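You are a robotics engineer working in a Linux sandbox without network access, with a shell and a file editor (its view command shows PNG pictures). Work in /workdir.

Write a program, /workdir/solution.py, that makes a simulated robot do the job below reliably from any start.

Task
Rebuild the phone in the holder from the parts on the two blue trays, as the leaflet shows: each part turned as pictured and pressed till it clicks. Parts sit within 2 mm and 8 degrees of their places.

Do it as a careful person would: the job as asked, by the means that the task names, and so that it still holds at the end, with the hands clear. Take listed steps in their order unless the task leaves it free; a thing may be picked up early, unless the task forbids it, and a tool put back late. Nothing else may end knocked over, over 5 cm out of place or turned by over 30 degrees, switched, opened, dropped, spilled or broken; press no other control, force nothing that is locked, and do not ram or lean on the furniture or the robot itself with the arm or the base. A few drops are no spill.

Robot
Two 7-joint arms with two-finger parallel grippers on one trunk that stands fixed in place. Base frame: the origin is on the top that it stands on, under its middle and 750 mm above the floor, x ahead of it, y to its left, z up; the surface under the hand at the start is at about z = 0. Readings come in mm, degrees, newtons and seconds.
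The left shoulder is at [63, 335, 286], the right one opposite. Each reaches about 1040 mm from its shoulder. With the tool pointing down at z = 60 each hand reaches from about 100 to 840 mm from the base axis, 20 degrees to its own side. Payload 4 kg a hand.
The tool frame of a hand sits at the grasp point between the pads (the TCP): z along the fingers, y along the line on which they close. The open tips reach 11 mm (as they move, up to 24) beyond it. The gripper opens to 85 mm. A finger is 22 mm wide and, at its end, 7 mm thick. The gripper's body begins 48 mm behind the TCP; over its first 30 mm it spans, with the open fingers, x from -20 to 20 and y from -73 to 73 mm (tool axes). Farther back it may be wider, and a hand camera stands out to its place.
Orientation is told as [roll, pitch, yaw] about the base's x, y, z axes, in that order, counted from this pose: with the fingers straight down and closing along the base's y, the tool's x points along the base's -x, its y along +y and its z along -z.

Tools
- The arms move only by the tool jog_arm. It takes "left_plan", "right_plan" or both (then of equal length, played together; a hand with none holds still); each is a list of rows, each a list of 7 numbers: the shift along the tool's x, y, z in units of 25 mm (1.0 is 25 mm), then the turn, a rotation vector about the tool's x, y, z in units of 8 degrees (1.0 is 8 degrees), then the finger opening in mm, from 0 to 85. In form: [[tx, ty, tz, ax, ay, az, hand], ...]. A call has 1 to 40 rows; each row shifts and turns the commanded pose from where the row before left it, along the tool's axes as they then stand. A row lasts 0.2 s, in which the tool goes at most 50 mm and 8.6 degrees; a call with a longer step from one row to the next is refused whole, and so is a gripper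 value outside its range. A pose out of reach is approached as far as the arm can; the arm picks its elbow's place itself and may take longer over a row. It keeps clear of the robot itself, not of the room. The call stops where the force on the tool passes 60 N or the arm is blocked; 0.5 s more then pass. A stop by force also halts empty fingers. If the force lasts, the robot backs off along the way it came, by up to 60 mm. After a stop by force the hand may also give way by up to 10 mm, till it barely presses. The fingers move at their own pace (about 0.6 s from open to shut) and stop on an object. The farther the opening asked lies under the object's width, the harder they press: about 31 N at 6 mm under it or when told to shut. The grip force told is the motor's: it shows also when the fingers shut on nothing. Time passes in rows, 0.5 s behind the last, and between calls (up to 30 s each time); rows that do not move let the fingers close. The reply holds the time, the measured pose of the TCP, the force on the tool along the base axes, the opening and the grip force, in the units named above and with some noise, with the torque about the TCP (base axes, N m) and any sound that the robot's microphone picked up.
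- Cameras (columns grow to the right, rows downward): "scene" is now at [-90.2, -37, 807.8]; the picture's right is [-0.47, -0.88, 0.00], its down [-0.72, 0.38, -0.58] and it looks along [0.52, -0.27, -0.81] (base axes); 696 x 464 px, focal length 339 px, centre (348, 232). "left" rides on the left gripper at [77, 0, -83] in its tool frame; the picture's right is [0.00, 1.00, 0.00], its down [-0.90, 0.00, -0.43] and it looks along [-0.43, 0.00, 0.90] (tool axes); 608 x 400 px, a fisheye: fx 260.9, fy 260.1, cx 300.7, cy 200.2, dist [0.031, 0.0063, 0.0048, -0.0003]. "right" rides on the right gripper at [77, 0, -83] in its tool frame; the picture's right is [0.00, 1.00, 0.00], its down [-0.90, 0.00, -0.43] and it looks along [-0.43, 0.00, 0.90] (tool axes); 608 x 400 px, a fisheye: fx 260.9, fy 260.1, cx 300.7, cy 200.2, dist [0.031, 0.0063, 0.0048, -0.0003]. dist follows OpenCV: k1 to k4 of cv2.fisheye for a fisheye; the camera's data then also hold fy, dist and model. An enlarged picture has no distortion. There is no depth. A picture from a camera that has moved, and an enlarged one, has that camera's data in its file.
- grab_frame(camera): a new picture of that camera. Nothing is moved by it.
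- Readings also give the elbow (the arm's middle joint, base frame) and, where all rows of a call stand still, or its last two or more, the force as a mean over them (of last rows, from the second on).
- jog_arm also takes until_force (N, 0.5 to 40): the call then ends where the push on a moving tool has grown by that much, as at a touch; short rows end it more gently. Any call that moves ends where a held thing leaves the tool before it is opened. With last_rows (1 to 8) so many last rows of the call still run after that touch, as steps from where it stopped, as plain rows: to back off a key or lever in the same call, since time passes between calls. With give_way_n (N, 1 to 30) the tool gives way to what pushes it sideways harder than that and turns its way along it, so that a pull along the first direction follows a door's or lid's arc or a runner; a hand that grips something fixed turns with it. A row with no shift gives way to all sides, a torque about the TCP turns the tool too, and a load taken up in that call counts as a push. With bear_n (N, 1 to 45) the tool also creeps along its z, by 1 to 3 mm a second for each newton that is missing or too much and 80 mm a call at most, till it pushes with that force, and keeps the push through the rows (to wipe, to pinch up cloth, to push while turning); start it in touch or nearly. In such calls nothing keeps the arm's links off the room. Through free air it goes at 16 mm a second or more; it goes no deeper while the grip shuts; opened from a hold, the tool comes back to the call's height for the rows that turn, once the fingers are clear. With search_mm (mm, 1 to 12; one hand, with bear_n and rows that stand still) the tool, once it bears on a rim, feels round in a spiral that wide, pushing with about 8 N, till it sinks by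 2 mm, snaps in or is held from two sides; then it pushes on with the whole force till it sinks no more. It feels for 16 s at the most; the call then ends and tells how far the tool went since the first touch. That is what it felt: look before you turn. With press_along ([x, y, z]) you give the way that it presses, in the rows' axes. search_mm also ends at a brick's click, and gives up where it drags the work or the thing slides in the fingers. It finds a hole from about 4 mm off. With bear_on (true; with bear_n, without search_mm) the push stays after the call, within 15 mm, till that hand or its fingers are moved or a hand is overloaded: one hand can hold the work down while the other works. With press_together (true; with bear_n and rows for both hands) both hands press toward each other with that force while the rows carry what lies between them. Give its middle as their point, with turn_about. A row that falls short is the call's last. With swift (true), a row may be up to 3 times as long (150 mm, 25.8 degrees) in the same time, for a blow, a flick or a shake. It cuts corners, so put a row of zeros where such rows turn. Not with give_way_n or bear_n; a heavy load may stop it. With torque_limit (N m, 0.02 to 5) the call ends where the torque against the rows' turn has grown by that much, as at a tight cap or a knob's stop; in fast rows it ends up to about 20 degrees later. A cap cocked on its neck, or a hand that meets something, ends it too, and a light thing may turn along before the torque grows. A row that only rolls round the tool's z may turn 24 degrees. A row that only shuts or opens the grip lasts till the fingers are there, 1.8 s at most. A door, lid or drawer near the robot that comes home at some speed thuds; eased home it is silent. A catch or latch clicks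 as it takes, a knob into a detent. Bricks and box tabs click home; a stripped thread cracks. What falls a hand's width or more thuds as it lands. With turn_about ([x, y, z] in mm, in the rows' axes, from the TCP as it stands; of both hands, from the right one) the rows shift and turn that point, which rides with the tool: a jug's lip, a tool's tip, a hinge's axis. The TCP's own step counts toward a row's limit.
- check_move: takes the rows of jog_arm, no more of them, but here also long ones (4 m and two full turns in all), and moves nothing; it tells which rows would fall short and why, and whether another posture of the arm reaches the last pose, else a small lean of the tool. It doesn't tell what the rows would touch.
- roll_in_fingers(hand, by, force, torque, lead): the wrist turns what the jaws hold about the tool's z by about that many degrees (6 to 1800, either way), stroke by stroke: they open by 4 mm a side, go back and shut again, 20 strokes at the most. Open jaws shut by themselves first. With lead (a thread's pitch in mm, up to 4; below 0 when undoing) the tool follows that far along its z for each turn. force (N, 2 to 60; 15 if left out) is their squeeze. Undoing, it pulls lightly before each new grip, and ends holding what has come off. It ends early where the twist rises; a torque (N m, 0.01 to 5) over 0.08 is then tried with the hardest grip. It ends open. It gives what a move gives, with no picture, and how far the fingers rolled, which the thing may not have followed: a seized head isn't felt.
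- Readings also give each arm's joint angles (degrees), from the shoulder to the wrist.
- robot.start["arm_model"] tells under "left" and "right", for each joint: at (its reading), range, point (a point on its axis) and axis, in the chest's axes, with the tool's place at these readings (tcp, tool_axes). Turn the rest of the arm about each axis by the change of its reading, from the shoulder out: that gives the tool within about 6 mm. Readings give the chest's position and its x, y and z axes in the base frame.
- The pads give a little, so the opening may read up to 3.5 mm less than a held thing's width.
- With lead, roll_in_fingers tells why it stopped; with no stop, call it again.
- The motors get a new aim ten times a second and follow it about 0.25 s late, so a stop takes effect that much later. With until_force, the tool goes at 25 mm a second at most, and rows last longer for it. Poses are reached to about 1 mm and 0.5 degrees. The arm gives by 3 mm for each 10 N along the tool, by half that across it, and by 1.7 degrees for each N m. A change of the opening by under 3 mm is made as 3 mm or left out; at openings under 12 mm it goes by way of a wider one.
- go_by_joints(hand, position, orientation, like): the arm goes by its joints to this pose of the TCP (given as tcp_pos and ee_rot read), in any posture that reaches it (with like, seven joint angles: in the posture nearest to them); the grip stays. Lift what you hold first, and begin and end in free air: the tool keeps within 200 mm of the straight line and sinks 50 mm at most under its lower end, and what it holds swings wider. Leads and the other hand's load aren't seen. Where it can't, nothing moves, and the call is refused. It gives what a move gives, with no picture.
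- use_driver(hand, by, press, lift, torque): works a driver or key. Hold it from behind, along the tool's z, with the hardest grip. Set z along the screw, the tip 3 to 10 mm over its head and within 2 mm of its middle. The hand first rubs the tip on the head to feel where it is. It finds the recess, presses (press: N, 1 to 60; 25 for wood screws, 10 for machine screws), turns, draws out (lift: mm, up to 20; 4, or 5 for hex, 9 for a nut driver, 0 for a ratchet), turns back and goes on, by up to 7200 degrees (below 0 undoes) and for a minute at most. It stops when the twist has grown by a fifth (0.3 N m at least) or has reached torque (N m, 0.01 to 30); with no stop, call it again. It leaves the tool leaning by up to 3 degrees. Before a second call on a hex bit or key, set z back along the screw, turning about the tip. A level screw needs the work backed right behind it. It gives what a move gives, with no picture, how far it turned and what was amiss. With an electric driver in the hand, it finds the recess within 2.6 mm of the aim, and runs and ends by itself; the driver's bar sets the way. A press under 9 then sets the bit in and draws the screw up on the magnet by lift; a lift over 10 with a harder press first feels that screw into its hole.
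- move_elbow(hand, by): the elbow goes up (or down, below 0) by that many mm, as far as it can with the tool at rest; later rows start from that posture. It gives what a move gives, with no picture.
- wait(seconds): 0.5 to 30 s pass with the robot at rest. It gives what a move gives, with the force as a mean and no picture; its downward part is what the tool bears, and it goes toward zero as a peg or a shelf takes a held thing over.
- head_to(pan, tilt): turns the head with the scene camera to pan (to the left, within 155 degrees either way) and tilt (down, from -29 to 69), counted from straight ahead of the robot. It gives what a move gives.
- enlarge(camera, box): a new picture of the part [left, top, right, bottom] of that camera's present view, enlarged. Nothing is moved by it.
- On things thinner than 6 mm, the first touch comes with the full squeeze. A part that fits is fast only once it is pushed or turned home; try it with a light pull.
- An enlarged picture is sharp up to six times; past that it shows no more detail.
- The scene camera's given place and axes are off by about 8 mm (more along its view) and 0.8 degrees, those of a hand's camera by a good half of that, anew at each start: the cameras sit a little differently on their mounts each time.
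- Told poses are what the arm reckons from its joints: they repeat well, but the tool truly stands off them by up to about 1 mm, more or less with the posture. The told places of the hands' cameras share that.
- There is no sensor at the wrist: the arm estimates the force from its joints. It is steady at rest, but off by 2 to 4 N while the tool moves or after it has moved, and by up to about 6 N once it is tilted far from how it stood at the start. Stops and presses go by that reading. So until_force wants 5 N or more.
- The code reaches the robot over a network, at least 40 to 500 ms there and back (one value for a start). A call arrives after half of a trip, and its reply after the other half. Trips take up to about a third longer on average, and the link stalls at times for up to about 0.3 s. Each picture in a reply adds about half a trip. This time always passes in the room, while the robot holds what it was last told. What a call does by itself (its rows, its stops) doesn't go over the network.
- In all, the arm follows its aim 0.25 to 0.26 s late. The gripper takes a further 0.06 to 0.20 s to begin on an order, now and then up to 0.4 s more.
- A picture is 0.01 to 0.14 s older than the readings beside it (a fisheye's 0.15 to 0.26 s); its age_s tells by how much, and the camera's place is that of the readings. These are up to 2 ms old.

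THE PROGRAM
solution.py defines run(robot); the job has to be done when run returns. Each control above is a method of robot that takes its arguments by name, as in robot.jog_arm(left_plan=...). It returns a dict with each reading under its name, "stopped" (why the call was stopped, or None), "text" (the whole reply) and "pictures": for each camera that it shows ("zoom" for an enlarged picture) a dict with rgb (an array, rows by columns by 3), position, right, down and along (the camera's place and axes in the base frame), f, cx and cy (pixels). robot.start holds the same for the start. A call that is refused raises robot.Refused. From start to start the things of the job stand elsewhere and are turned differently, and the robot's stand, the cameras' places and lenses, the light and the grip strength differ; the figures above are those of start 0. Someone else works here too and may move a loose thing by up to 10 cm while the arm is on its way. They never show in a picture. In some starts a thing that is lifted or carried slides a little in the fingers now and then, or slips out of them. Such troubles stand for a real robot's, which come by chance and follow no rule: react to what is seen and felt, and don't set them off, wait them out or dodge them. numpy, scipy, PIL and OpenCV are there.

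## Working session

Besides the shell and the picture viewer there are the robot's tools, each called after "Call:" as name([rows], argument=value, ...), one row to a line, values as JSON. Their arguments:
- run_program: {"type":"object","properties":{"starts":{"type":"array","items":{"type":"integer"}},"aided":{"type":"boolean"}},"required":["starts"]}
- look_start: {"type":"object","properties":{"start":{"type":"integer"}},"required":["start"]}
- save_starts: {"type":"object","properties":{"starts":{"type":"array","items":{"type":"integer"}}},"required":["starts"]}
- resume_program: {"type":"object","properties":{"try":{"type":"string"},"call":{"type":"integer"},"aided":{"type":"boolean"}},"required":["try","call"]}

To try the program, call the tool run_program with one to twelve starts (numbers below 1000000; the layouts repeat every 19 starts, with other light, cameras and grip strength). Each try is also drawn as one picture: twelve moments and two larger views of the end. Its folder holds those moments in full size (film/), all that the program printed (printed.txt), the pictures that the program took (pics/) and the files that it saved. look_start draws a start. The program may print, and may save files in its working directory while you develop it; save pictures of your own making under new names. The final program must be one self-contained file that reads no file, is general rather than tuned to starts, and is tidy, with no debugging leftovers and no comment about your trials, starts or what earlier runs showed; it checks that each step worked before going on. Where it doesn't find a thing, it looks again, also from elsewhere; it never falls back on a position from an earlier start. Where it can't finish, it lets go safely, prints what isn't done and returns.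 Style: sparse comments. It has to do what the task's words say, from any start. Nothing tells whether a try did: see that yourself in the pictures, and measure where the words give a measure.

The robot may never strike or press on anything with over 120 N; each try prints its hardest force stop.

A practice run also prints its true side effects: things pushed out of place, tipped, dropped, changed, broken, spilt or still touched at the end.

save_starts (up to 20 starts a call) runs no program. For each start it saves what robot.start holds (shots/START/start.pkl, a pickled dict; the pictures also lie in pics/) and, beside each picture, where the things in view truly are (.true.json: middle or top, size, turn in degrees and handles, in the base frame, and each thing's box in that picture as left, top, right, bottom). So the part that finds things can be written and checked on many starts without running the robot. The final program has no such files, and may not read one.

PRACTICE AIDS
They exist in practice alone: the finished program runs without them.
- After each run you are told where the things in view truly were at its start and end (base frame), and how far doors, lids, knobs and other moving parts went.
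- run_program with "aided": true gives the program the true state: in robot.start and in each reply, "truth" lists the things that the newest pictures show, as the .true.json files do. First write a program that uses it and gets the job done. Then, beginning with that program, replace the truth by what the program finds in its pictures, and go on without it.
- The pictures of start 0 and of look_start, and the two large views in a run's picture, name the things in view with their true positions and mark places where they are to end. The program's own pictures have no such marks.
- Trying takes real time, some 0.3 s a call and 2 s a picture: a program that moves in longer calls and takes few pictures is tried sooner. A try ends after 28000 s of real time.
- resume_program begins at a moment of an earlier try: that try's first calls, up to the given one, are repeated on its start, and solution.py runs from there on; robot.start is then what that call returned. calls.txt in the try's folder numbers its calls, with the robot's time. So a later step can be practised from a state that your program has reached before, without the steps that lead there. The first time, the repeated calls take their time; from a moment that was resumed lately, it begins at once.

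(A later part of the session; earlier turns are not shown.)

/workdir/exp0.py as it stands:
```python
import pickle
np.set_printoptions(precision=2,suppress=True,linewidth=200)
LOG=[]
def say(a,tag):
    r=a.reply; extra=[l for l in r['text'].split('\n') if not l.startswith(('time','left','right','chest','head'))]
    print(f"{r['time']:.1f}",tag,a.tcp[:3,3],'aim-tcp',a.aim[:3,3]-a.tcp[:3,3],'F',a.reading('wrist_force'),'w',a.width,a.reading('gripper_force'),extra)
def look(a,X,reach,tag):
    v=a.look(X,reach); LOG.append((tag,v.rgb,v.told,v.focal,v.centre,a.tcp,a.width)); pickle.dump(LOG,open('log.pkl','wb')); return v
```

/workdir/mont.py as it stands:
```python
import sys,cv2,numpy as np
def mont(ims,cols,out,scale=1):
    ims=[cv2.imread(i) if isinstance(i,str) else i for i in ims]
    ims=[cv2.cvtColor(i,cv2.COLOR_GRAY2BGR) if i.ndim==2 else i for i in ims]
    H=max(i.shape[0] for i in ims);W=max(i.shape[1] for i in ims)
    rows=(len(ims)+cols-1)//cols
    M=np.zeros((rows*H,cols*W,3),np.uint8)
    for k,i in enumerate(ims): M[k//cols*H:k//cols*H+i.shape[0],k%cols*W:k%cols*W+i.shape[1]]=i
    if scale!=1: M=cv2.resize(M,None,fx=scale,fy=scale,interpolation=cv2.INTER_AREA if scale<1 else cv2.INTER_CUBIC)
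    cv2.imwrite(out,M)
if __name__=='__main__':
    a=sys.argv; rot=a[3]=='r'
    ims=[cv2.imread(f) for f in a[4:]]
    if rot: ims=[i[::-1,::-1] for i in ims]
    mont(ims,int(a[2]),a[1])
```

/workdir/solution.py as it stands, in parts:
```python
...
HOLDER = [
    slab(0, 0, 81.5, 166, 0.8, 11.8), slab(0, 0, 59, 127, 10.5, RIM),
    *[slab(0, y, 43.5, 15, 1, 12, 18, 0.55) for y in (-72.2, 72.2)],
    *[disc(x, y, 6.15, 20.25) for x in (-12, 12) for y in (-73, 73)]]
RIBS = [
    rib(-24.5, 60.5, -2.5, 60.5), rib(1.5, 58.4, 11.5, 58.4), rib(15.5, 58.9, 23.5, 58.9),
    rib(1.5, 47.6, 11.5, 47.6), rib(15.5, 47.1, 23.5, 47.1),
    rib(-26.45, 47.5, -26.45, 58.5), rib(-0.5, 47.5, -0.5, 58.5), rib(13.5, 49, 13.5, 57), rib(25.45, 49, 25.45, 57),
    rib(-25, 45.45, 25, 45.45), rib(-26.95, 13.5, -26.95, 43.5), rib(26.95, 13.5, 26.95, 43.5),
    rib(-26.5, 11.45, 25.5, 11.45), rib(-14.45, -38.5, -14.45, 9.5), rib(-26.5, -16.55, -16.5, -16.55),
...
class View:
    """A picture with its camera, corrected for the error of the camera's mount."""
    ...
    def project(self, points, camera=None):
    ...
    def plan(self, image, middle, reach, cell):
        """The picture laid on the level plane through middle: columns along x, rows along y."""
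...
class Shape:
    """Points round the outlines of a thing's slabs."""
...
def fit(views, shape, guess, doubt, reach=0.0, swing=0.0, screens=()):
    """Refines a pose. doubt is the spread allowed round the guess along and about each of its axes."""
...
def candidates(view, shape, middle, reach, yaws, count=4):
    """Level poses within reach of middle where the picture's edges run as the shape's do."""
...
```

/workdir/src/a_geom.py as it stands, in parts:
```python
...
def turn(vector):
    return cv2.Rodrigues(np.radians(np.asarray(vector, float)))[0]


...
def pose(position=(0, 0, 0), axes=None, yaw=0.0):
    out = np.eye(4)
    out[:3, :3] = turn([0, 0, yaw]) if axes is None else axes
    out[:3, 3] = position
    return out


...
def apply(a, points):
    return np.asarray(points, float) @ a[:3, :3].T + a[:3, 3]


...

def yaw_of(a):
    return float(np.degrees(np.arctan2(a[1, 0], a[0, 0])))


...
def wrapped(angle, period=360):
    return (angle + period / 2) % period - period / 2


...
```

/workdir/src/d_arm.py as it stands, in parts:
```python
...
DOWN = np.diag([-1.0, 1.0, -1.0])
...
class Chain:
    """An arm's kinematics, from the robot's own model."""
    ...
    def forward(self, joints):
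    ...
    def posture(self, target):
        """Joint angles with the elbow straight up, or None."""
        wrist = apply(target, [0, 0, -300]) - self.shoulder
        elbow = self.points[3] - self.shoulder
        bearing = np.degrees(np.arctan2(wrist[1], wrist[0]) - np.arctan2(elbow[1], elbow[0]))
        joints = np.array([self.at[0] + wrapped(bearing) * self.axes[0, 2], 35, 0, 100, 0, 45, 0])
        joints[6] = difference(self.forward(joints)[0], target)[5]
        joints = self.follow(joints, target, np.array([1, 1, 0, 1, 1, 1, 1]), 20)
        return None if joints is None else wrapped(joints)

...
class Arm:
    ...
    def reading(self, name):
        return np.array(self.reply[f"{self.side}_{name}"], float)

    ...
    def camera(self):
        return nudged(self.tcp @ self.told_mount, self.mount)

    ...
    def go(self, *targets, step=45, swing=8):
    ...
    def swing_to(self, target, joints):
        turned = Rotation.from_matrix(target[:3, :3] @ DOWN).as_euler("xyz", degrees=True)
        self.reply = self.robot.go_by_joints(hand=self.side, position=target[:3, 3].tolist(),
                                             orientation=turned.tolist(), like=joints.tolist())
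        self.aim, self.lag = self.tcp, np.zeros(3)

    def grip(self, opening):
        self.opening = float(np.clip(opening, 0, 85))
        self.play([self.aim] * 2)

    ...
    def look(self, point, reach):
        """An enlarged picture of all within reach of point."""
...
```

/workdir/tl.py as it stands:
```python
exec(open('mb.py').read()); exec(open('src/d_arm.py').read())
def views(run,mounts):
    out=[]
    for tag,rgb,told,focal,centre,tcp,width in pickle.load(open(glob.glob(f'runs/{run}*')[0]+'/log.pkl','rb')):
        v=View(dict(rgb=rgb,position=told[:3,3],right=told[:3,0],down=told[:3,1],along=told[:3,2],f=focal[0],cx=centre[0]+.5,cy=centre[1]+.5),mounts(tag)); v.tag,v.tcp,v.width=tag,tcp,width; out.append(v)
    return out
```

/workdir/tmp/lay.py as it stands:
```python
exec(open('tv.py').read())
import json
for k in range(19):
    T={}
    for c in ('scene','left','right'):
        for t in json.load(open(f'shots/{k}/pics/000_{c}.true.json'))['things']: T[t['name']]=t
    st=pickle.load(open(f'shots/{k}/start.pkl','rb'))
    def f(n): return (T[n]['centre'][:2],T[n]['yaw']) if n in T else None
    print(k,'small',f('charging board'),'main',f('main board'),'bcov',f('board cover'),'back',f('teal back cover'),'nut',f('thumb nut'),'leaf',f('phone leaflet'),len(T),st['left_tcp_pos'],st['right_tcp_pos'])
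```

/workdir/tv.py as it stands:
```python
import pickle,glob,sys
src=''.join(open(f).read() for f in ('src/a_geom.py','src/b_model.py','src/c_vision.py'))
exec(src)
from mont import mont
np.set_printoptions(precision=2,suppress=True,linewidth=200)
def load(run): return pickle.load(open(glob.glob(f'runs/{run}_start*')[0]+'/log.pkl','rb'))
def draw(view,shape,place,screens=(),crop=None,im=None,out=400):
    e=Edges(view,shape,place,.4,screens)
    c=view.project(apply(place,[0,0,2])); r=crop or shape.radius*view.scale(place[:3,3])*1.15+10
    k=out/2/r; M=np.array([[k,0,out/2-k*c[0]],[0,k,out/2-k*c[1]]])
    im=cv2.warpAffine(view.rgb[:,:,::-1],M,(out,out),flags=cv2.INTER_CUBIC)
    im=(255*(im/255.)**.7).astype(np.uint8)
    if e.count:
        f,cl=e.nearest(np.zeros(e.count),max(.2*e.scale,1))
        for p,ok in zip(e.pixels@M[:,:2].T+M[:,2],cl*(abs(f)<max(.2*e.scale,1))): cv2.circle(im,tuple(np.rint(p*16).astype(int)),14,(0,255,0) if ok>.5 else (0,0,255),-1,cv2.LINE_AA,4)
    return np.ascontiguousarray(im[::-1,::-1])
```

```bash
cd /workdir; python tmp/lay.py; cat tmp/hold.py; python -c "
import pickle; s=pickle.load(open('shots/11/start.pkl','rb')); print(s.keys()); print(s['arm_model']['right'])"
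```

```text
0 small ([312.0, -189.0], -87.0) main ([246.0, -455.0], -70.0) bcov ([167.0, -484.0], -70.0) back ([264.0, -617.0], -70.0) nut ([387.0, -4.0], -90.0) leaf None 16 [542.9, -10.8, 324.7] [456.5, -530.3, 330.5]
1 small ([300.0, 287.0], -96.0) main ([235.0, -56.0], -102.0) bcov ([153.0, -38.0], -102.0) back ([165.0, -202.0], -102.0) nut ([386.0, 446.0], -90.0) leaf None 16 [428.8, 532.8, 250.8] [374.9, -30.1, 306.8]
2 small ([240.0, 241.0], -89.0) main ([327.0, -116.0], -96.0) bcov ([243.0, -108.0], -96.0) back ([274.0, -269.0], -96.0) nut ([386.0, 396.0], -90.0) leaf ([555.0, 113.0], -93.0) 16 [451.0, 303.6, 289.6] [369.8, -70.0, 354.3]
3 small ([292.0, -155.0], -101.0) main ([246.0, -501.0], -60.0) bcov ([173.0, -543.0], -60.0) back ([292.0, -657.0], -60.0) nut None leaf ([542.0, -397.0], -84.0) 16 [453.3, -76.6, 356.6] [431.2, -601.7, 246.5]
4 small ([235.0, -169.0], -92.0) main ([246.0, -467.0], -67.0) bcov ([169.0, -500.0], -67.0) back ([274.0, -627.0], -67.0) nut ([329.0, -4.0], -90.0) leaf None 15 [374.1, -40.9, 346.9] [443.1, -604.4, 282.7]
5 small ([261.0, 237.0], -109.0) main ([328.0, -80.0], -89.0) bcov ([244.0, -81.0], -89.0) back ([291.0, -239.0], -89.0) nut ([386.0, 396.0], -90.0) leaf ([561.0, 50.0], -94.0) 16 [516.3, 355.9, 261.1] [458.4, -30.4, 249.6]
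6 small ([218.0, 132.0], -65.0) main ([341.0, -180.0], -95.0) bcov ([257.0, -173.0], -95.0) back ([290.0, -334.0], -95.0) nut ([386.0, 296.0], -90.0) leaf ([551.0, -1.0], -91.0) 16 [445.9, 109.5, 258.6] [480.0, -255.3, 287.2]
7 small ([218.0, 133.0], -106.0) main ([344.0, -226.0], -106.0) bcov ([264.0, -202.0], -106.0) back ([263.0, -366.0], -106.0) nut ([386.0, 296.0], -90.0) leaf ([573.0, -52.0], -91.0) 16 [445.0, 115.9, 280.4] [528.4, -379.3, 308.5]
8 small ([274.0, 218.0], -97.0) main ([290.0, -107.0], -95.0) bcov ([207.0, -100.0], -95.0) back ([240.0, -261.0], -95.0) nut ([386.0, 396.0], -90.0) leaf ([564.0, 97.0], -94.0) 16 [459.1, 289.9, 278.4] [444.1, -117.5, 310.4]
9 small ([203.0, 96.0], -75.0) main ([304.0, -229.0], -105.0) bcov ([223.0, -207.0], -105.0) back ([227.0, -372.0], -105.0) nut None leaf ([550.0, 42.0], -98.0) 16 [451.7, 82.9, 301.3] [466.9, -278.5, 282.8]
10 small ([191.0, -169.0], -96.0) main ([239.0, -518.0], -89.0) bcov ([155.0, -520.0], -89.0) back ([204.0, -677.0], -89.0) nut ([386.0, -4.0], -90.0) leaf ([548.0, -417.0], -96.0) 16 [538.7, -68.5, 310.1] [416.1, -630.4, 283.1]
11 small ([294.0, 152.0], -84.0) main ([287.0, -196.0], -93.0) bcov ([203.0, -191.0], -93.0) back ([241.0, -352.0], -93.0) nut ([386.0, 296.0], -90.0) leaf ([548.0, -155.0], -85.0) 16 [496.2, 222.9, 283.0] [496.2, -221.1, 251.6]
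12 small ([192.0, 162.0], -91.0) main ([340.0, -140.0], -88.0) bcov ([256.0, -143.0], -88.0) back ([308.0, -300.0], -88.0) nut ([386.0, 346.0], -90.0) leaf ([563.0, -72.0], -83.0) 16 [431.7, 158.3, 305.5] [489.6, -235.7, 318.2]
13 small ([214.0, 99.0], -66.0) main ([286.0, -211.0], -72.0) bcov ([206.0, -237.0], -72.0) back ([299.0, -373.0], -72.0) nut None leaf ([562.0, -73.0], -88.0) 16 [368.4, 77.4, 320.9] [497.3, -375.2, 274.5]
14 small ([307.0, -149.0], -92.0) main ([237.0, -498.0], -76.0) bcov ([156.0, -519.0], -76.0) back ([239.0, -660.0], -76.0) nut ([386.0, -4.0], -90.0) leaf None 16 [542.2, -38.1, 281.2] [418.9, -625.2, 279.6]
15 small ([277.0, -179.0], -79.0) main ([248.0, -455.0], -65.0) bcov ([172.0, -491.0], -65.0) back ([281.0, -615.0], -65.0) nut ([330.0, -4.0], -90.0) leaf None 15 [372.4, -55.8, 339.7] [408.0, -567.4, 307.4]
16 small ([220.0, -124.0], -88.0) main ([235.0, -490.0], -104.0) bcov ([154.0, -470.0], -104.0) back ([161.0, -634.0], -104.0) nut ([279.0, 46.0], -90.0) leaf None 15 [373.2, -44.6, 259.0] [417.5, -625.6, 265.8]
17 small ([299.0, 137.0], -84.0) main ([288.0, -169.0], -81.0) bcov ([205.0, -182.0], -81.0) back ([274.0, -331.0], -81.0) nut ([386.0, 296.0], -90.0) leaf ([560.0, -121.0], -79.0) 16 [507.7, 193.0, 287.0] [487.1, -241.9, 309.7]
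18 small ([211.0, 52.0], -82.0) main ([357.0, -239.0], -86.0) bcov ([273.0, -245.0], -86.0) back ([329.0, -399.0], -86.0) nut None leaf ([576.0, -142.0], -97.0) 16 [542.1, 37.9, 308.3] [411.9, -354.8, 338.7]
exec(open('tv.py').read())
import json,time
H=Shape(HOLDER,1.5); ims=[]; out={}
for k in range(19):
    T={}
    for c in ('scene','left','right'):
        for t in json.load(open(f'shots/{k}/pics/000_{c}.true.json'))['things']: T[t['name']]=t
    st=pickle.load(open(f'shots/{k}/start.pkl','rb'))
    v=View(st['pictures']['scene'])
    mid=(np.array(T['main board']['centre'])+T['charging board']['centre'])/2; mid[2]=0
    t0=time.time()
    c=candidates(v,H,mid,110,np.arange(-130,-49,4))
    s=fit([v],H,c[0][1],[10,10,.01,.01,.01,5])
    out[k]=s.place
    print(k,[(round(a,2),b[:2,3].round(),round(yaw_of(b))) for a,b in c[:2]],s.place[:2,3],round(yaw_of(s.place),1),round(s.share,2),round(time.time()-t0,2))
    ims.append(draw(v,H,s.place,out=280)[::-1,::-1])
mont(ims,5,'tmp/a.png'); pickle.dump(out,open('tmp/holders.pkl','wb'))
dict_keys(['stopped', 'text', 'time', 'left_tcp_pos', 'left_ee_rot', 'left_wrist_force', 'left_ft_torque', 'left_gripper_width', 'left_gripper_force', 'left_joint angles', 'left_elbow', 'right_tcp_pos', 'right_ee_rot', 'right_wrist_force', 'right_ft_torque', 'right_gripper_width', 'right_gripper_force', 'right_joint angles', 'right_elbow', 'chest position', 'chest axes', 'head pan, tilt', 'pictures', 'arm_model'])
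{'at': [-20.76, 32.35, -56.04, 88.28, 27.47, 74.15, 141.27], 'range': [[-175.0, 175.0], [-126.0, 126.0], [-175.0, 175.0], [2.0, 145.0], [-175.0, 175.0], [-117.0, 117.0], [-175.0, 175.0]], 'point': [[60.0, -330.0, -128.3], [58.1, -335.0, 0.0], [161.1, -380.9, 177.8], [263.5, -415.9, 358.3], [416.9, -285.4, 304.2], [496.2, -221.5, 275.2], [496.0, -221.3, 107.7]], 'axis': [[0.0, 0.0, 1.0], [0.3545, 0.9351, 0.0], [-0.5004, 0.1897, -0.8448], [-0.4572, 0.7707, 0.4438], [-0.75, -0.6024, 0.2734], [-0.6262, 0.7797, 0.0002], [0.0003, 0.0, 1.0]], 'slides': [False, False, False, False, False, False, False], 'tcp': [496.0, -221.3, -34.3], 'tool_axes': [[-1.0, -0.0007, 0.0003], [-0.0007, 1.0, 0.0], [-0.0003, 0.0, -1.0]]}
```

```bash
cd /workdir; cat > tmp/j.py <<'E'
exec(open('tl.py').read())
H=pickle.load(open('tmp/holders.pkl','rb'))
for k in range(19):
    st=pickle.load(open(f'shots/{k}/start.pkl','rb'))
    o=[]
    for s in ('left','right'):
        c=Chain(st,s); q=np.array(st[f'{s}_joint angles']); T=c.forward(q)[0]
        o+= [q.round().astype(int),np.round(st[f'{s}_elbow']).astype(int),c.posture(T).round()[[0,6]]]
    print(k,H[k][:2,3].round(),*o,st['head pan, tilt'])
E
python tmp/j.py
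```

```text
0 [ 315. -354.] [ 32  42 -10  42   7  96 142] [302 188 599] [ 35. 145.] [   0   20   40   81  -13   83 -140] [ 211 -337  678] [ -27. -153.] [-27.9, 54.3]
1 [289. 114.] [  -4   20   34   96  -12   68 -139] [205 347 680] [ -29. -151.] [ 40  18  -5  85   2  77 135] [ 163 -252  686] [ 43. 137.] [-8.7, 68.8]
2 [295.  51.] [-47  38 -86  94  38  85 137] [224 520 624] [  4. 176.] [ 30  13 -13  83   3  84 137] [ 145 -288  696] [ 40. 140.] [3.8, 64.9]
3 [ 311. -357.] [ 47  37   4  45  -2  98 136] [236 146 621] [ 46. 134.] [ -25   24   16   88   -7   69 -137] [ 212 -408  670] [ -36. -144.] [-42.3, 57.0]
4 [ 296. -351.] [ 49  24   0  68   0  88 130] [176 203 670] [ 50. 130.] [ -22   24   21   82   -8   76 -137] [ 217 -400  670] [ -36. -144.] [-53.6, 52.2]
5 [287.  61.] [  34   30   60   88  -27   77 -151] [245 215 646] [  -3. -177.] [ 31  29 -10  79   5  72 139] [ 236 -231  655] [ 37. 143.] [12.1, 68.8]
6 [313. -46.] [  8  24 -32  89  13  71 138] [229 312 671] [ 30. 150.] [-32  33 -70  88  31  81 140] [ 244 -458  642] [ 10. 170.] [-16.1, 68.8]
7 [294. -46.] [  6  23 -34  87  13  74 139] [221 320 674] [ 29. 151.] [  29   30   59   79  -25   85 -151] [ 250 -234  649] [  -6. -174.] [-26.4, 66.8]
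8 [295.  52.] [-41  31 -72  94  30  78 144] [213 475 650] [  5. 175.] [  5  22 -34  83  12  79 140] [ 212 -322  678] [ 29. 151.] [14.0, 68.8]
9 [300. -60.] [ 18  24 -22  80   9  78 140] [219 285 673] [ 32. 148.] [-40  39 -83  92  39  85 134] [ 251 -506  617] [  7. 173.] [-15.3, 63.5]
10 [ 297. -335.] [ 36  49 -16  32  12 100 136] [321 150 563] [ 40. 140.] [ -32   23   13   83   -5   75 -135] [ 196 -420  674] [ -40. -139.] [-45.3, 60.4]
11 [301. -54.] [-20  30 -54  84  24  78 144] [248 407 654] [ 14. 166.] [-21  32 -56  88  28  74 141] [ 264 -416  644] [ 14. 166.] [-19.5, 68.8]
12 [297.   0.] [ -5  19 -42  89  13  77 143] [192 350 685] [ 25. 155.] [-27  32 -67  81  29  86 141] [ 248 -437  647] [ 12. 168.] [17.7, 58.1]
13 [310. -51.] [ 27  13 -16  89   4  78 137] [148 292 696] [ 39. 141.] [  35   28   63   90  -25   78 -149] [ 232 -221  654] [  -6. -174.] [-8.4, 65.0]
14 [ 295. -340.] [ 38  44   1  46  -1  90 143] [295 156 589] [ 37. 143.] [ -30   23   14   84   -6   74 -135] [ 199 -417  673] [ -40. -140.] [-25.9, 50.4]
15 [ 293. -342.] [ 54  26   6  67  -3  87 131] [170 185 665] [ 51. 129.] [ -16   16   25   88   -7   77 -138] [ 175 -369  689] [ -35. -145.] [-41.7, 50.8]
16 [ 261. -292.] [ 48  27  -3  81   2  73 129] [191 194 662] [ 50. 130.] [ -32   23   12   85   -5   72 -136] [ 199 -422  672] [ -40. -140.] [-49.6, 59.6]
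17 [289. -54.] [-14  31 -52  80  24  80 142] [267 389 648] [ 17. 163.] [-26  28 -60  83  24  82 146] [ 232 -422  659] [ 11. 169.] [-25.1, 68.8]
18 [ 304. -102.] [ 21  38 -22  54  13  90 141] [302 241 618] [ 31. 149.] [114 -38  75  96  37  94 141] [ 172 -557  622] [176.   4.] [-33.3, 65.2]
```

```bash
cd /workdir; python - <<'E'
s=open('src/d_arm.py').read()
old=s[s.index('        wrist = apply(target, [0, 0, -300])'):s.index('        joints[6] = difference')]
new='''        joints = np.array([0.0, 35, 0, 100, 0, 45, 0])
        wrist, elbow = apply(target, [0, 0, -300]) - self.shoulder, self.forward(joints)[1][3] - self.shoulder
        joints[0] = wrapped(bearing(wrist) - bearing(elbow)) * self.axes[0, 2]
'''
s=s.replace(old,new)
open('src/d_arm.py','w').write(s)
s=open('src/a_geom.py').read()
s=s.replace('''def yaw_of(a):
    return float(np.degrees(np.arctan2(a[1, 0], a[0, 0])))
''','''def bearing(vector):
    return float(np.degrees(np.arctan2(vector[1], vector[0])))


def yaw_of(a):
    return bearing(a[:2, 0])
''')
open('src/a_geom.py','w').write(s)
E
cat > exp.py <<'E'
import time
def blue(view):
    image,valid,points=view.plan(view.rgb,np.array([300.,view.camera[1,3],5]),600,4)
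    r,g,b=np.moveaxis(image.astype(float)+1,2,0)
    m=((b>1.5*r)&(g>1.25*r)&(b>g)&(b>70)&valid).astype(np.uint8)
    m=cv2.morphologyEx(m,cv2.MORPH_CLOSE,np.ones((5,5)))
    n,lab,st,cen=cv2.connectedComponentsWithStats(m)
    return [(int(st[i,4]*16),points[lab==i].mean(0)) for i in range(1,n) if st[i,4]*16>8000]
def run(robot):
    v=View(robot.start['pictures']['scene']); H=Shape(HOLDER,1.5); t=time.process_time()
    c=candidates(v,H,np.array([300.,0,0]),550,np.arange(-180,0,5)); print([(round(a,2),b[:2,3],round(yaw_of(b))) for a,b in c],time.process_time()-t)
    ph=c[0][1]; m=v.project(apply(ph,[0,0,18])); 
    z=View(robot.enlarge(camera='scene',box=[int(m[0]-58),int(m[1]-39),int(m[0]+58),int(m[1]+39)])['pictures']['zoom'])
    for k in (0,180):
        s=fit([z],Shape(HOLDER+RIBS),ph@pose(yaw=k),[10,10,10,1,1,5],5,4); print(k,s.place[:3,3],yaw_of(s.place),s.share)
    for side,dy in (('left',500),('right',-330)):
        a=Arm(robot,side); rest=pose((350,ph[1,3]+dy,330),turn([0,0,180])@DOWN)
        try: a.swing_to(rest,a.chain.posture(rest))
        except robot.Refused as e: print('refused',e); continue
        say(a,side+' rest'); print(a.reading('joint angles'),a.chain.posture(rest))
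        a.go(rest)
        w=View(robot.grab_frame(camera=side)['pictures'][side]); bl=blue(w); print(bl)
        for area,p in bl:
            if 0<(p[1]-ph[1,3])*np.sign(dy)<330: look(a,p,150,side+' tray')
        look(a,apply(a.tcp,[0,0,10]),62,side+' 85')
        a.grip(30); a.go(rest); look(a,apply(a.tcp,[0,0,20]),40,side+' 30')
        a.grip(0); a.go(rest); look(a,apply(a.tcp,[0,0,20]),30,side+' 0'); say(a,'shut')
E
cat src/[a-d]_*.py exp0.py exp.py > solution.py
```

```text
(no output)
```

Call:
run_program(starts=[11,0,1,18,24,29])

```text
start 11: the program ran to its end; ended at 34 s after 25 calls; force stops 0; side effects: none; picture: runs/017_start11/film.png
truly, at the start (base frame, mm): rear camera middle [345.0, 220.0, 16.0], turned -84.0 degrees; earpiece middle [352.0, 158.0, 15.0], turned -84.0 degrees; front camera middle [358.0, 98.0, 16.0], turned -84.0 degrees; main board middle [287.0, -196.0, 15.0], turned -93.0 degrees; shield can middle [289.0, 214.0, 14.0], turned -84.0 degrees; charging board middle [294.0, 152.0, 16.0], turned -84.0 degrees; loudspeaker middle [302.0, 92.0, 16.0], turned -84.0 degrees; sim reader middle [234.0, 208.0, 15.0], turned -84.0 degrees; vibration motor middle [240.0, 146.0, 15.0], turned -84.0 degrees; slim battery middle [289.0, -273.0, 16.0], turned -93.0 degrees; flex strip middle [199.0, -268.0, 15.0], turned -93.0 degrees; board cover middle [203.0, -191.0, 15.0], turned -93.0 degrees; port bracket middle [247.0, 86.0, 15.0], turned -84.0 degrees; teal back cover middle [241.0, -352.0, 16.0], turned -93.0 degrees; phone leaflet middle [548.0, -155.0, 133.0], turned -85.0 degrees; thumb nut middle [386.0, 296.0, 14.0], turned -90.0 degrees
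truly, at the end (base frame, mm): rear camera middle [345.0, 220.0, 16.0], turned -84.0 degrees; earpiece middle [352.0, 158.0, 15.0], turned -84.0 degrees; front camera middle [358.0, 98.0, 16.0], turned -84.0 degrees; main board middle [287.0, -196.0, 15.0], turned -93.0 degrees; shield can middle [289.0, 214.0, 14.0], turned -84.0 degrees; charging board middle [294.0, 152.0, 16.0], turned -84.0 degrees; loudspeaker middle [302.0, 92.0, 16.0], turned -84.0 degrees; sim reader middle [234.0, 208.0, 15.0], turned -84.0 degrees; vibration motor middle [240.0, 146.0, 15.0], turned -84.0 degrees; slim battery middle [289.0, -273.0, 16.0], turned -93.0 degrees; flex strip middle [199.0, -268.0, 15.0], turned -93.0 degrees; board cover middle [203.0, -191.0, 15.0], turned -93.0 degrees; port bracket middle [247.0, 86.0, 15.0], turned -84.0 degrees; teal back cover middle [241.0, -352.0, 16.0], turned -93.0 degrees; blue pressure plate middle [308.0, 460.0, 14.0], turned -88.0 degrees; yellow buffer middle [329.0, 350.0, 12.0], turned -90.0 degrees
[(0.4, array([300., -54.]), -90), (0.33, array([ 244., -354.]), -95), (0.28, array([ 294., -236.]), -5), (0.26, array([240., 128.]), -175)] 2.838431547
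0 [299.13 -54.57  -0.2 ] -90.19710724113051 0.8120383617742465
180 [299.21 -54.51   0.02] 89.78465241496771 0.49206345361198367
11.1 left rest [349.9 445.5 329.8] aim-tcp [0. 0. 0.] F [ 0.5 -0.2 -0.2] w 85.0 0.1 []
[-26.1   0.8  -4.3 101.6   0.2  77.6  21.7] [-22.     0.69   0.   101.69  -0.    77.62  22.02]
[(33696, array([291.68, 151.99,   5.  ])), (17744, array([306.15, 461.11,   5.  ]))]
18.5 shut [350.4 446.5 330.2] aim-tcp [-0.53 -0.67 -0.2 ] F [ 0.6 -0.4 -0.3] w 0.0 25.8 []
26.4 right rest [ 349.9 -384.1  329.9] aim-tcp [0. 0. 0.] F [0.7 1.  0.9] w 85.0 0.1 []
[-22.   -1.4 -10.9 103.7  -0.2  77.7  11.2] [-10.88  -1.68   0.   104.06   0.    77.62  10.85]
[(29552, array([ 235.17, -265.06,    5.  ])), (28816, array([285.46, 138.13,   5.  ]))]
33.9 shut [ 350.  -384.   329.8] aim-tcp [0.   0.01 0.26] F [0.7 0.9 0.9] w 0.0 27.2 []

start 0: the program ran to its end; ended at 42 s after 25 calls; force stops 0; side effects: none; picture: runs/017_start0/film.png
truly, at the start (base frame, mm): rear camera middle [366.0, -124.0, 16.0], turned -87.0 degrees; earpiece middle [369.0, -186.0, 15.0], turned -87.0 degrees; front camera middle [373.0, -246.0, 16.0], turned -87.0 degrees; main board middle [246.0, -455.0, 15.0], turned -70.0 degrees; shield can middle [310.0, -127.0, 14.0], turned -87.0 degrees; charging board middle [312.0, -189.0, 16.0], turned -87.0 degrees; loudspeaker middle [317.0, -249.0, 16.0], turned -87.0 degrees; sim reader middle [254.0, -129.0, 15.0], turned -87.0 degrees; vibration motor middle [258.0, -191.0, 15.0], turned -87.0 degrees; slim battery middle [278.0, -526.0, 16.0], turned -70.0 degrees; flex strip middle [193.0, -556.0, 15.0], turned -70.0 degrees; board cover middle [167.0, -484.0, 15.0], turned -70.0 degrees; port bracket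 middle [261.0, -251.0, 15.0], turned -87.0 degrees; teal back cover middle [264.0, -617.0, 16.0], turned -70.0 degrees; thumb nut middle [387.0, -4.0, 14.0], turned -90.0 degrees; yellow buffer middle [386.0, 50.0, 12.0], turned -90.0 degrees
truly, at the end (base frame, mm): rear camera middle [366.0, -124.0, 16.0], turned -87.0 degrees; earpiece middle [369.0, -186.0, 15.0], turned -87.0 degrees; front camera middle [373.0, -246.0, 16.0], turned -87.0 degrees; main board middle [246.0, -455.0, 15.0], turned -70.0 degrees; shield can middle [310.0, -127.0, 14.0], turned -87.0 degrees; charging board middle [312.0, -189.0, 16.0], turned -87.0 degrees; loudspeaker middle [317.0, -249.0, 16.0], turned -87.0 degrees; sim reader middle [254.0, -129.0, 15.0], turned -87.0 degrees; vibration motor middle [258.0, -191.0, 15.0], turned -87.0 degrees; slim battery middle [278.0, -526.0, 16.0], turned -70.0 degrees; flex strip middle [193.0, -556.0, 15.0], turned -70.0 degrees; board cover middle [167.0, -484.0, 15.0], turned -70.0 degrees; port bracket middle [261.0, -251.0, 15.0], turned -87.0 degrees; teal back cover middle [264.0, -617.0, 16.0], turned -70.0 degrees; blue pressure plate middle [308.0, 160.0, 14.0], turned -88.0 degrees; yellow buffer middle [329.0, 50.0, 12.0], turned -90.0 degrees
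[(0.42, array([ 314., -354.]), -90), (0.27, array([294., 424.]), -90), (0.26, array([326., 312.]), -90), (0.26, array([ 270., -222.]), -180)] 2.88618089
0 [ 307.78 -351.52   12.14] -90.92867482307592 0.5250105363972176
180 [ 314.02 -356.25    1.25] 89.8751926111191 0.4975782031705408
13.9 left rest [349.7 145.6 329.9] aim-tcp [0. 0. 0.] F [-0.4  1.1  1.2] w 85.1 0.1 []
[ 35.6   4.8   3.7  97.3  -0.3  77.9 -31.6] [ 32.2    4.93   0.    97.13   0.01  77.93 -32.17]
[(32336, array([ 305.42, -182.16,    5.  ])), (16752, array([302.83, 157.72,   5.  ]))]
22.1 shut [350.2 146.8 329.9] aim-tcp [-0.26 -1.04  0.15] F [-0.3  0.   0.9] w 0.0 25.2 []
33.4 right rest [ 350.1 -684.6  330.4] aim-tcp [0. 0. 0.] F [-0.2  2.8 -1.7] w 85.1 0.1 []
[-49.3  20.4   2.2  77.   -0.6  82.8  51.3] [-50.88  20.29   0.    77.2   -0.    82.5   50.85]
[(32224, array([ 227.58, -535.91,    5.  ])), (33600, array([ 312.32, -188.47,    5.  ]))]
41.9 shut [ 349.8 -683.8  329.2] aim-tcp [ 0.26 -0.29  1.06] F [ 0.8  0.6 -0.2] w 0.0 25.1 []

start 1: the program ran to its end; ended at 42 s after 25 calls; force stops 0; side effects: none; picture: runs/017_start1/film.png
truly, at the start (base frame, mm): rear camera middle [364.0, 342.0, 16.0], turned -96.0 degrees; earpiece middle [357.0, 281.0, 15.0], turned -96.0 degrees; front camera middle [351.0, 221.0, 16.0], turned -96.0 degrees; main board middle [235.0, -56.0, 15.0], turned -102.0 degrees; shield can middle [309.0, 348.0, 14.0], turned -96.0 degrees; charging board middle [300.0, 287.0, 16.0], turned -96.0 degrees; loudspeaker middle [295.0, 227.0, 16.0], turned -96.0 degrees; sim reader middle [253.0, 354.0, 15.0], turned -96.0 degrees; vibration motor middle [246.0, 293.0, 15.0], turned -96.0 degrees; slim battery middle [225.0, -132.0, 16.0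], turned -102.0 degrees; flex strip middle [137.0, -113.0, 15.0], turned -102.0 degrees; board cover middle [153.0, -38.0, 15.0], turned -102.0 degrees; port bracket middle [240.0, 233.0, 15.0], turned -96.0 degrees; teal back cover middle [165.0, -202.0, 16.0], turned -102.0 degrees; yellow buffer middle [386.0, 500.0, 12.0], turned -90.0 degrees; thumb nut middle [386.0, 446.0, 14.0], turned -90.0 degrees
truly, at the end (base frame, mm): rear camera middle [364.0, 342.0, 16.0], turned -96.0 degrees; earpiece middle [357.0, 281.0, 15.0], turned -96.0 degrees; front camera middle [351.0, 221.0, 16.0], turned -96.0 degrees; main board middle [235.0, -56.0, 15.0], turned -102.0 degrees; shield can middle [309.0, 348.0, 14.0], turned -96.0 degrees; charging board middle [300.0, 287.0, 16.0], turned -96.0 degrees; loudspeaker middle [295.0, 227.0, 16.0], turned -96.0 degrees; sim reader middle [253.0, 354.0, 15.0], turned -96.0 degrees; vibration motor middle [246.0, 293.0, 15.0], turned -96.0 degrees; slim battery middle [225.0, -132.0, 16.0], turned -102.0 degrees; flex strip middle [137.0, -113.0, 15.0], turned -102.0 degrees; board cover middle [153.0, -38.0, 15.0], turned -102.0 degrees; port bracket middle [240.0, 233.0, 15.0], turned -96.0 degrees; teal back cover middle [165.0, -202.0, 16.0], turned -102.0 degrees; blue pressure plate middle [308.0, 610.0, 14.0], turned -88.0 degrees; yellow buffer middle [329.0, 500.0, 12.0], turned -90.0 degrees
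[(0.42, array([288., 112.]), -90), (0.32, array([ 156., -192.]), -100), (0.26, array([226., -82.]), -10), (0.26, array([-226., -176.]), -90)] 2.8707221250000003
0 [285.14 111.63   4.99] -90.12584913587543 0.8260804129967625
180 [284.35 111.21   6.9 ] 89.89268920383329 0.5196611231765441
14.5 left rest [350.1 611.7 330. ] aim-tcp [0. 0. 0.] F [-0.1  0.5 -0.2] w 85.3 0.1 []
[-43.5  13.1   1.1  87.1  -0.3  79.9  44.5] [-44.43  13.1    0.    87.23   0.    79.67  44.44]
[(33552, array([301.63, 287.2 ,   5.  ])), (16576, array([312.79, 605.03,   5.  ]))]
23.2 shut [350.  612.7 330. ] aim-tcp [ 0.   -0.91  0.  ] F [0.3 0.8 0.3] w 0.0 21.2 []
32.9 right rest [ 349.9 -218.3  329.5] aim-tcp [0. 0. 0.] F [0.1 0.2 0.2] w 85.3 0.1 []
[ 27.8   0.2   7.2 102.2  -0.1  77.5 -20.6] [ 20.91   0.53   0.   101.9   -0.    77.56 -20.91]
[(32304, array([ 177.52, -117.92,    5.  ])), (34224, array([301.98, 291.65,   5.  ]))]
41.6 shut [ 350.1 -218.   330.2] aim-tcp [-0.13  0.01 -0.26] F [ 0.4 -0.3 -0.6] w 0.0 19.5 []

start 18: the program ran to its end; ended at 36 s after 25 calls; force stops 0; side effects: none; picture: runs/017_start18/film.png
truly, at the start (base frame, mm): rear camera middle [260.0, 121.0, 16.0], turned -82.0 degrees; earpiece middle [268.0, 60.0, 15.0], turned -82.0 degrees; front camera middle [276.0, 0.0, 16.0], turned -82.0 degrees; main board middle [357.0, -239.0, 15.0], turned -86.0 degrees; shield can middle [204.0, 114.0, 14.0], turned -82.0 degrees; charging board middle [211.0, 52.0, 16.0], turned -82.0 degrees; loudspeaker middle [221.0, -7.0, 16.0], turned -82.0 degrees; sim reader middle [149.0, 106.0, 15.0], turned -82.0 degrees; vibration motor middle [157.0, 45.0, 15.0], turned -82.0 degrees; slim battery middle [368.0, -316.0, 16.0], turned -86.0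 degrees; flex strip middle [278.0, -321.0, 15.0], turned -86.0 degrees; board cover middle [273.0, -245.0, 15.0], turned -86.0 degrees; port bracket middle [165.0, -15.0, 15.0], turned -82.0 degrees; teal back cover middle [329.0, -399.0, 16.0], turned -86.0 degrees; phone leaflet middle [576.0, -142.0, 133.0], turned -97.0 degrees; large blue kitting tray middle [320.0, -322.0, 9.0], turned -86.0 degrees
truly, at the end (base frame, mm): rear camera middle [260.0, 121.0, 16.0], turned -82.0 degrees; earpiece middle [268.0, 60.0, 15.0], turned -82.0 degrees; front camera middle [276.0, 0.0, 16.0], turned -82.0 degrees; main board middle [357.0, -239.0, 15.0], turned -86.0 degrees; shield can middle [204.0, 114.0, 14.0], turned -82.0 degrees; charging board middle [211.0, 52.0, 16.0], turned -82.0 degrees; loudspeaker middle [221.0, -7.0, 16.0], turned -82.0 degrees; sim reader middle [149.0, 106.0, 15.0], turned -82.0 degrees; slim battery middle [368.0, -316.0, 16.0], turned -86.0 degrees; flex strip middle [278.0, -321.0, 15.0], turned -86.0 degrees; board cover middle [273.0, -245.0, 15.0], turned -86.0 degrees; port bracket middle [165.0, -15.0, 15.0], turned -82.0 degrees; teal back cover middle [329.0, -399.0, 16.0], turned -86.0 degrees; blue pressure plate middle [308.0, 410.0, 14.0], turned -88.0 degrees; yellow buffer middle [329.0, 300.0, 12.0], turned -90.0 degrees; yellow buffer middle [386.0, 300.0, 12.0], turned -90.0 degrees
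[(0.41, array([ 302., -102.]), -90), (0.35, array([ 344., -404.]), -85), (0.28, array([ 376., -274.]), -175), (0.25, array([156.,  28.]), -170)] 2.83325773
0 [ 298.68 -101.03    7.57] -88.71508459069709 0.7988567708182404
180 [ 297.32 -100.86    8.43] 91.12323141614887 0.4616824582171417
11.5 left rest [349.9 398.2 330.3] aim-tcp [0. 0. 0.] F [ 0.  -0.9 -1.7] w 85.1 0.1 []
[ -8.3  -1.4   5.  103.7   0.2  77.8  13.4] [-13.4   -1.21   0.   103.56  -0.    77.66  13.42]
[(32768, array([211.69,  62.39,   5.  ])), (16832, array([309.28, 411.44,   5.  ]))]
19.8 shut [350.1 398.1 329.3] aim-tcp [-0.13 -0.13  0.76] F [ 0.4 -0.7 -0.8] w 0.0 28.8 []
27.6 right rest [ 350.2 -431.4  329.4] aim-tcp [0. 0. 0.] F [ 0.5 -0.1  1. ] w 85.1 0.0 []
[ -6.9  -0.3  12.4 102.7   0.2  77.6  19.5] [-19.66   0.04   0.   102.33  -0.    77.62  19.65]
[(28432, array([ 311.29, -319.54,    5.  ])), (30496, array([210.53,  37.92,   5.  ]))]
35.9 shut [ 349.5 -432.5  330.4] aim-tcp [ 0.65  0.67 -0.53] F [-0.1  0.1  0.4] w 0.0 29.1 []

start 24: the program ran to its end; ended at 39 s after 25 calls; force stops 0; side effects: none; picture: runs/017_start24/film.png
truly, at the start (base frame, mm): rear camera middle [336.0, 276.0, 16.0], turned -109.0 degrees; earpiece middle [315.0, 217.0, 15.0], turned -109.0 degrees; front camera middle [296.0, 161.0, 16.0], turned -109.0 degrees; main board middle [328.0, -80.0, 15.0], turned -89.0 degrees; shield can middle [283.0, 295.0, 14.0], turned -109.0 degrees; charging board middle [261.0, 237.0, 16.0], turned -109.0 degrees; loudspeaker middle [243.0, 179.0, 16.0], turned -109.0 degrees; sim reader middle [230.0, 313.0, 15.0], turned -109.0 degrees; vibration motor middle [210.0, 254.0, 15.0], turned -109.0 degrees; slim battery middle [335.0, -157.0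, 16.0], turned -89.0 degrees; flex strip middle [245.0, -158.0, 15.0], turned -89.0 degrees; board cover middle [244.0, -81.0, 15.0], turned -89.0 degrees; port bracket middle [190.0, 198.0, 15.0], turned -109.0 degrees; teal back cover middle [291.0, -239.0, 16.0], turned -89.0 degrees; thumb nut middle [386.0, 396.0, 14.0], turned -90.0 degrees; yellow buffer middle [386.0, 450.0, 12.0], turned -90.0 degrees
truly, at the end (base frame, mm): rear camera middle [336.0, 276.0, 16.0], turned -109.0 degrees; earpiece middle [315.0, 217.0, 15.0], turned -109.0 degrees; front camera middle [296.0, 161.0, 16.0], turned -109.0 degrees; main board middle [328.0, -80.0, 15.0], turned -89.0 degrees; shield can middle [283.0, 295.0, 14.0], turned -109.0 degrees; charging board middle [261.0, 237.0, 16.0], turned -109.0 degrees; loudspeaker middle [243.0, 179.0, 16.0], turned -109.0 degrees; sim reader middle [230.0, 313.0, 15.0], turned -109.0 degrees; slim battery middle [335.0, -157.0, 16.0], turned -89.0 degrees; flex strip middle [245.0, -158.0, 15.0], turned -89.0 degrees; board cover middle [244.0, -81.0, 15.0], turned -89.0 degrees; port bracket middle [190.0, 198.0, 15.0], turned -109.0 degrees; teal back cover middle [291.0, -239.0, 16.0], turned -89.0 degrees; blue pressure plate middle [308.0, 560.0, 14.0], turned -88.0 degrees; yellow buffer middle [329.0, 450.0, 12.0], turned -90.0 degrees; yellow buffer middle [386.0, 450.0, 12.0], turned -90.0 degrees
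[(0.36, array([276.,  40.]), -90), (0.33, array([ 270., -244.]), -90), (0.28, array([ 312., -128.]), -180), (0.24, array([190., 228.]), -20)] 2.8946824149999997
0 [282.34  40.6   -8.47] -90.21850781792251 0.6575922246842756
180 [282.11  40.83  -9.22] 89.80805910375022 0.4462318206214004
14.4 left rest [350.1 539.8 330.2] aim-tcp [0. 0. 0.] F [ 0.8 -0.1  1.2] w 85.1 0.0 []
[-35.4   6.9   0.8  94.8  -0.1  78.4  36. ] [-36.09   6.9    0.    94.87  -0.    78.22  36.09]
[(32128, array([264.86, 247.04,   5.  ])), (16480, array([312.05, 562.12,   5.  ]))]
22.2 shut [350.2 540.2 330.1] aim-tcp [-0.26 -0.4  -0.16] F [1.1 0.  0.3] w 0.0 23.3 []
30.9 right rest [ 349.7 -290.2  330. ] aim-tcp [0. 0. 0.] F [ 1.3 -0.4 -0.3] w 85.1 0.0 []
[ 17.   -2.3   9.  104.6   0.5  77.6  -8. ] [  7.57  -1.9    0.   104.29  -0.    77.62  -7.57]
[(28832, array([ 282.32, -156.94,    5.  ])), (30304, array([259.54, 220.9 ,   5.  ]))]
38.6 shut [ 349.8 -290.1  329.9] aim-tcp [0.26 0.13 0.13] F [ 2.1 -0.4 -0.4] w 0.0 23.3 []

start 29: the program ran to its end; ended at 36 s after 25 calls; force stops 0; side effects: none; picture: runs/017_start29/film.png
truly, at the start (base frame, mm): rear camera middle [254.0, -113.0, 16.0], turned -96.0 degrees; earpiece middle [248.0, -174.0, 15.0], turned -96.0 degrees; front camera middle [242.0, -234.0, 16.0], turned -96.0 degrees; main board middle [239.0, -518.0, 15.0], turned -89.0 degrees; shield can middle [199.0, -107.0, 14.0], turned -96.0 degrees; charging board middle [191.0, -169.0, 16.0], turned -96.0 degrees; loudspeaker middle [187.0, -228.0, 16.0], turned -96.0 degrees; sim reader middle [143.0, -102.0, 15.0], turned -96.0 degrees; vibration motor middle [137.0, -163.0, 15.0], turned -96.0 degrees; slim battery middle [246.0, -595.0, 16.0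], turned -89.0 degrees; flex strip middle [156.0, -597.0, 15.0], turned -89.0 degrees; board cover middle [155.0, -520.0, 15.0], turned -89.0 degrees; port bracket middle [131.0, -223.0, 15.0], turned -96.0 degrees; teal back cover middle [204.0, -677.0, 16.0], turned -89.0 degrees; thumb nut middle [386.0, -4.0, 14.0], turned -90.0 degrees; yellow buffer middle [386.0, 50.0, 12.0], turned -90.0 degrees
truly, at the end (base frame, mm): rear camera middle [254.0, -113.0, 16.0], turned -96.0 degrees; earpiece middle [248.0, -174.0, 15.0], turned -96.0 degrees; front camera middle [242.0, -234.0, 16.0], turned -96.0 degrees; main board middle [239.0, -518.0, 15.0], turned -89.0 degrees; shield can middle [199.0, -107.0, 14.0], turned -96.0 degrees; charging board middle [191.0, -169.0, 16.0], turned -96.0 degrees; loudspeaker middle [187.0, -228.0, 16.0], turned -96.0 degrees; sim reader middle [143.0, -102.0, 15.0], turned -96.0 degrees; slim battery middle [246.0, -595.0, 16.0], turned -89.0 degrees; flex strip middle [156.0, -597.0, 15.0], turned -89.0 degrees; board cover middle [155.0, -520.0, 15.0], turned -89.0 degrees; port bracket middle [131.0, -223.0, 15.0], turned -96.0 degrees; teal back cover middle [204.0, -677.0, 16.0], turned -89.0 degrees; blue pressure plate middle [308.0, 160.0, 14.0], turned -88.0 degrees; yellow buffer middle [329.0, 50.0, 12.0], turned -90.0 degrees; yellow buffer middle [386.0, 50.0, 12.0], turned -90.0 degrees
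[(0.4, array([ 310., -354.]), -90), (0.29, array([ 138., -176.]), -5), (0.25, array([-234., -438.]), -90), (0.25, array([310., 322.]), -90)] 2.718394957
0 [ 299.5  -350.93   15.19] -89.93081582163346 0.5652703895569071
180 [ 310.38 -355.96    3.22] 90.03422142261218 0.48904242999032116
13.1 left rest [350.2 145.9 330. ] aim-tcp [0. 0. 0.] F [-0.2 -0.7  2.4] w 85.1 0.0 []
[ 33.    4.9   1.   97.1  -0.1  78.  -32. ] [ 32.2    4.9    0.    97.15   0.    77.95 -32.19]
[(32288, array([ 194.91, -157.87,    5.  ])), (16800, array([307.63, 162.76,   5.  ]))]
19.6 shut [350.3 145.8 329.8] aim-tcp [-0.39  0.26  0.26] F [-0.3 -0.8  2.3] w 0.0 28.6 []
28.6 right rest [ 349.7 -683.9  329.9] aim-tcp [0. 0. 0.] F [-1.5 -1.3  0.6] w 85.1 0.1 []
[-50.9  20.4  -0.2  77.1   0.3  82.7  50.6] [-50.87  20.28   0.    77.21  -0.    82.51  50.86]
[(32944, array([ 195.13, -596.9 ,    5.  ])), (32752, array([ 185.3 , -173.31,    5.  ]))]
35.5 shut [ 350.6 -684.4  330.1] aim-tcp [-0.78  0.52 -0.1 ] F [-0.6 -1.5 -0.3] w 0.0 25.3 []
```

```bash
cd /workdir; cat > tmp/m1.py <<'E'
import pickle,cv2,numpy as np,sys
sys.path.insert(0,'.')
from mont import mont
ims=[]
for k in (0,1,24):
    L=pickle.load(open(f'runs/017_start{k}/log.pkl','rb'))
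    for l in L:
        if l[0].startswith('left') or 'tray' in l[0]:
            im=cv2.resize(np.ascontiguousarray(l[1][::-1,::-1,::-1]),(300,300),interpolation=cv2.INTER_AREA); cv2.putText(im,f'{k} '+l[0],(4,14),0,.45,(0,255,255),1,cv2.LINE_AA); ims.append(im)
mont(ims,5,'tmp/a.png')
E
python tmp/m1.py
```

```text
(no output)
```

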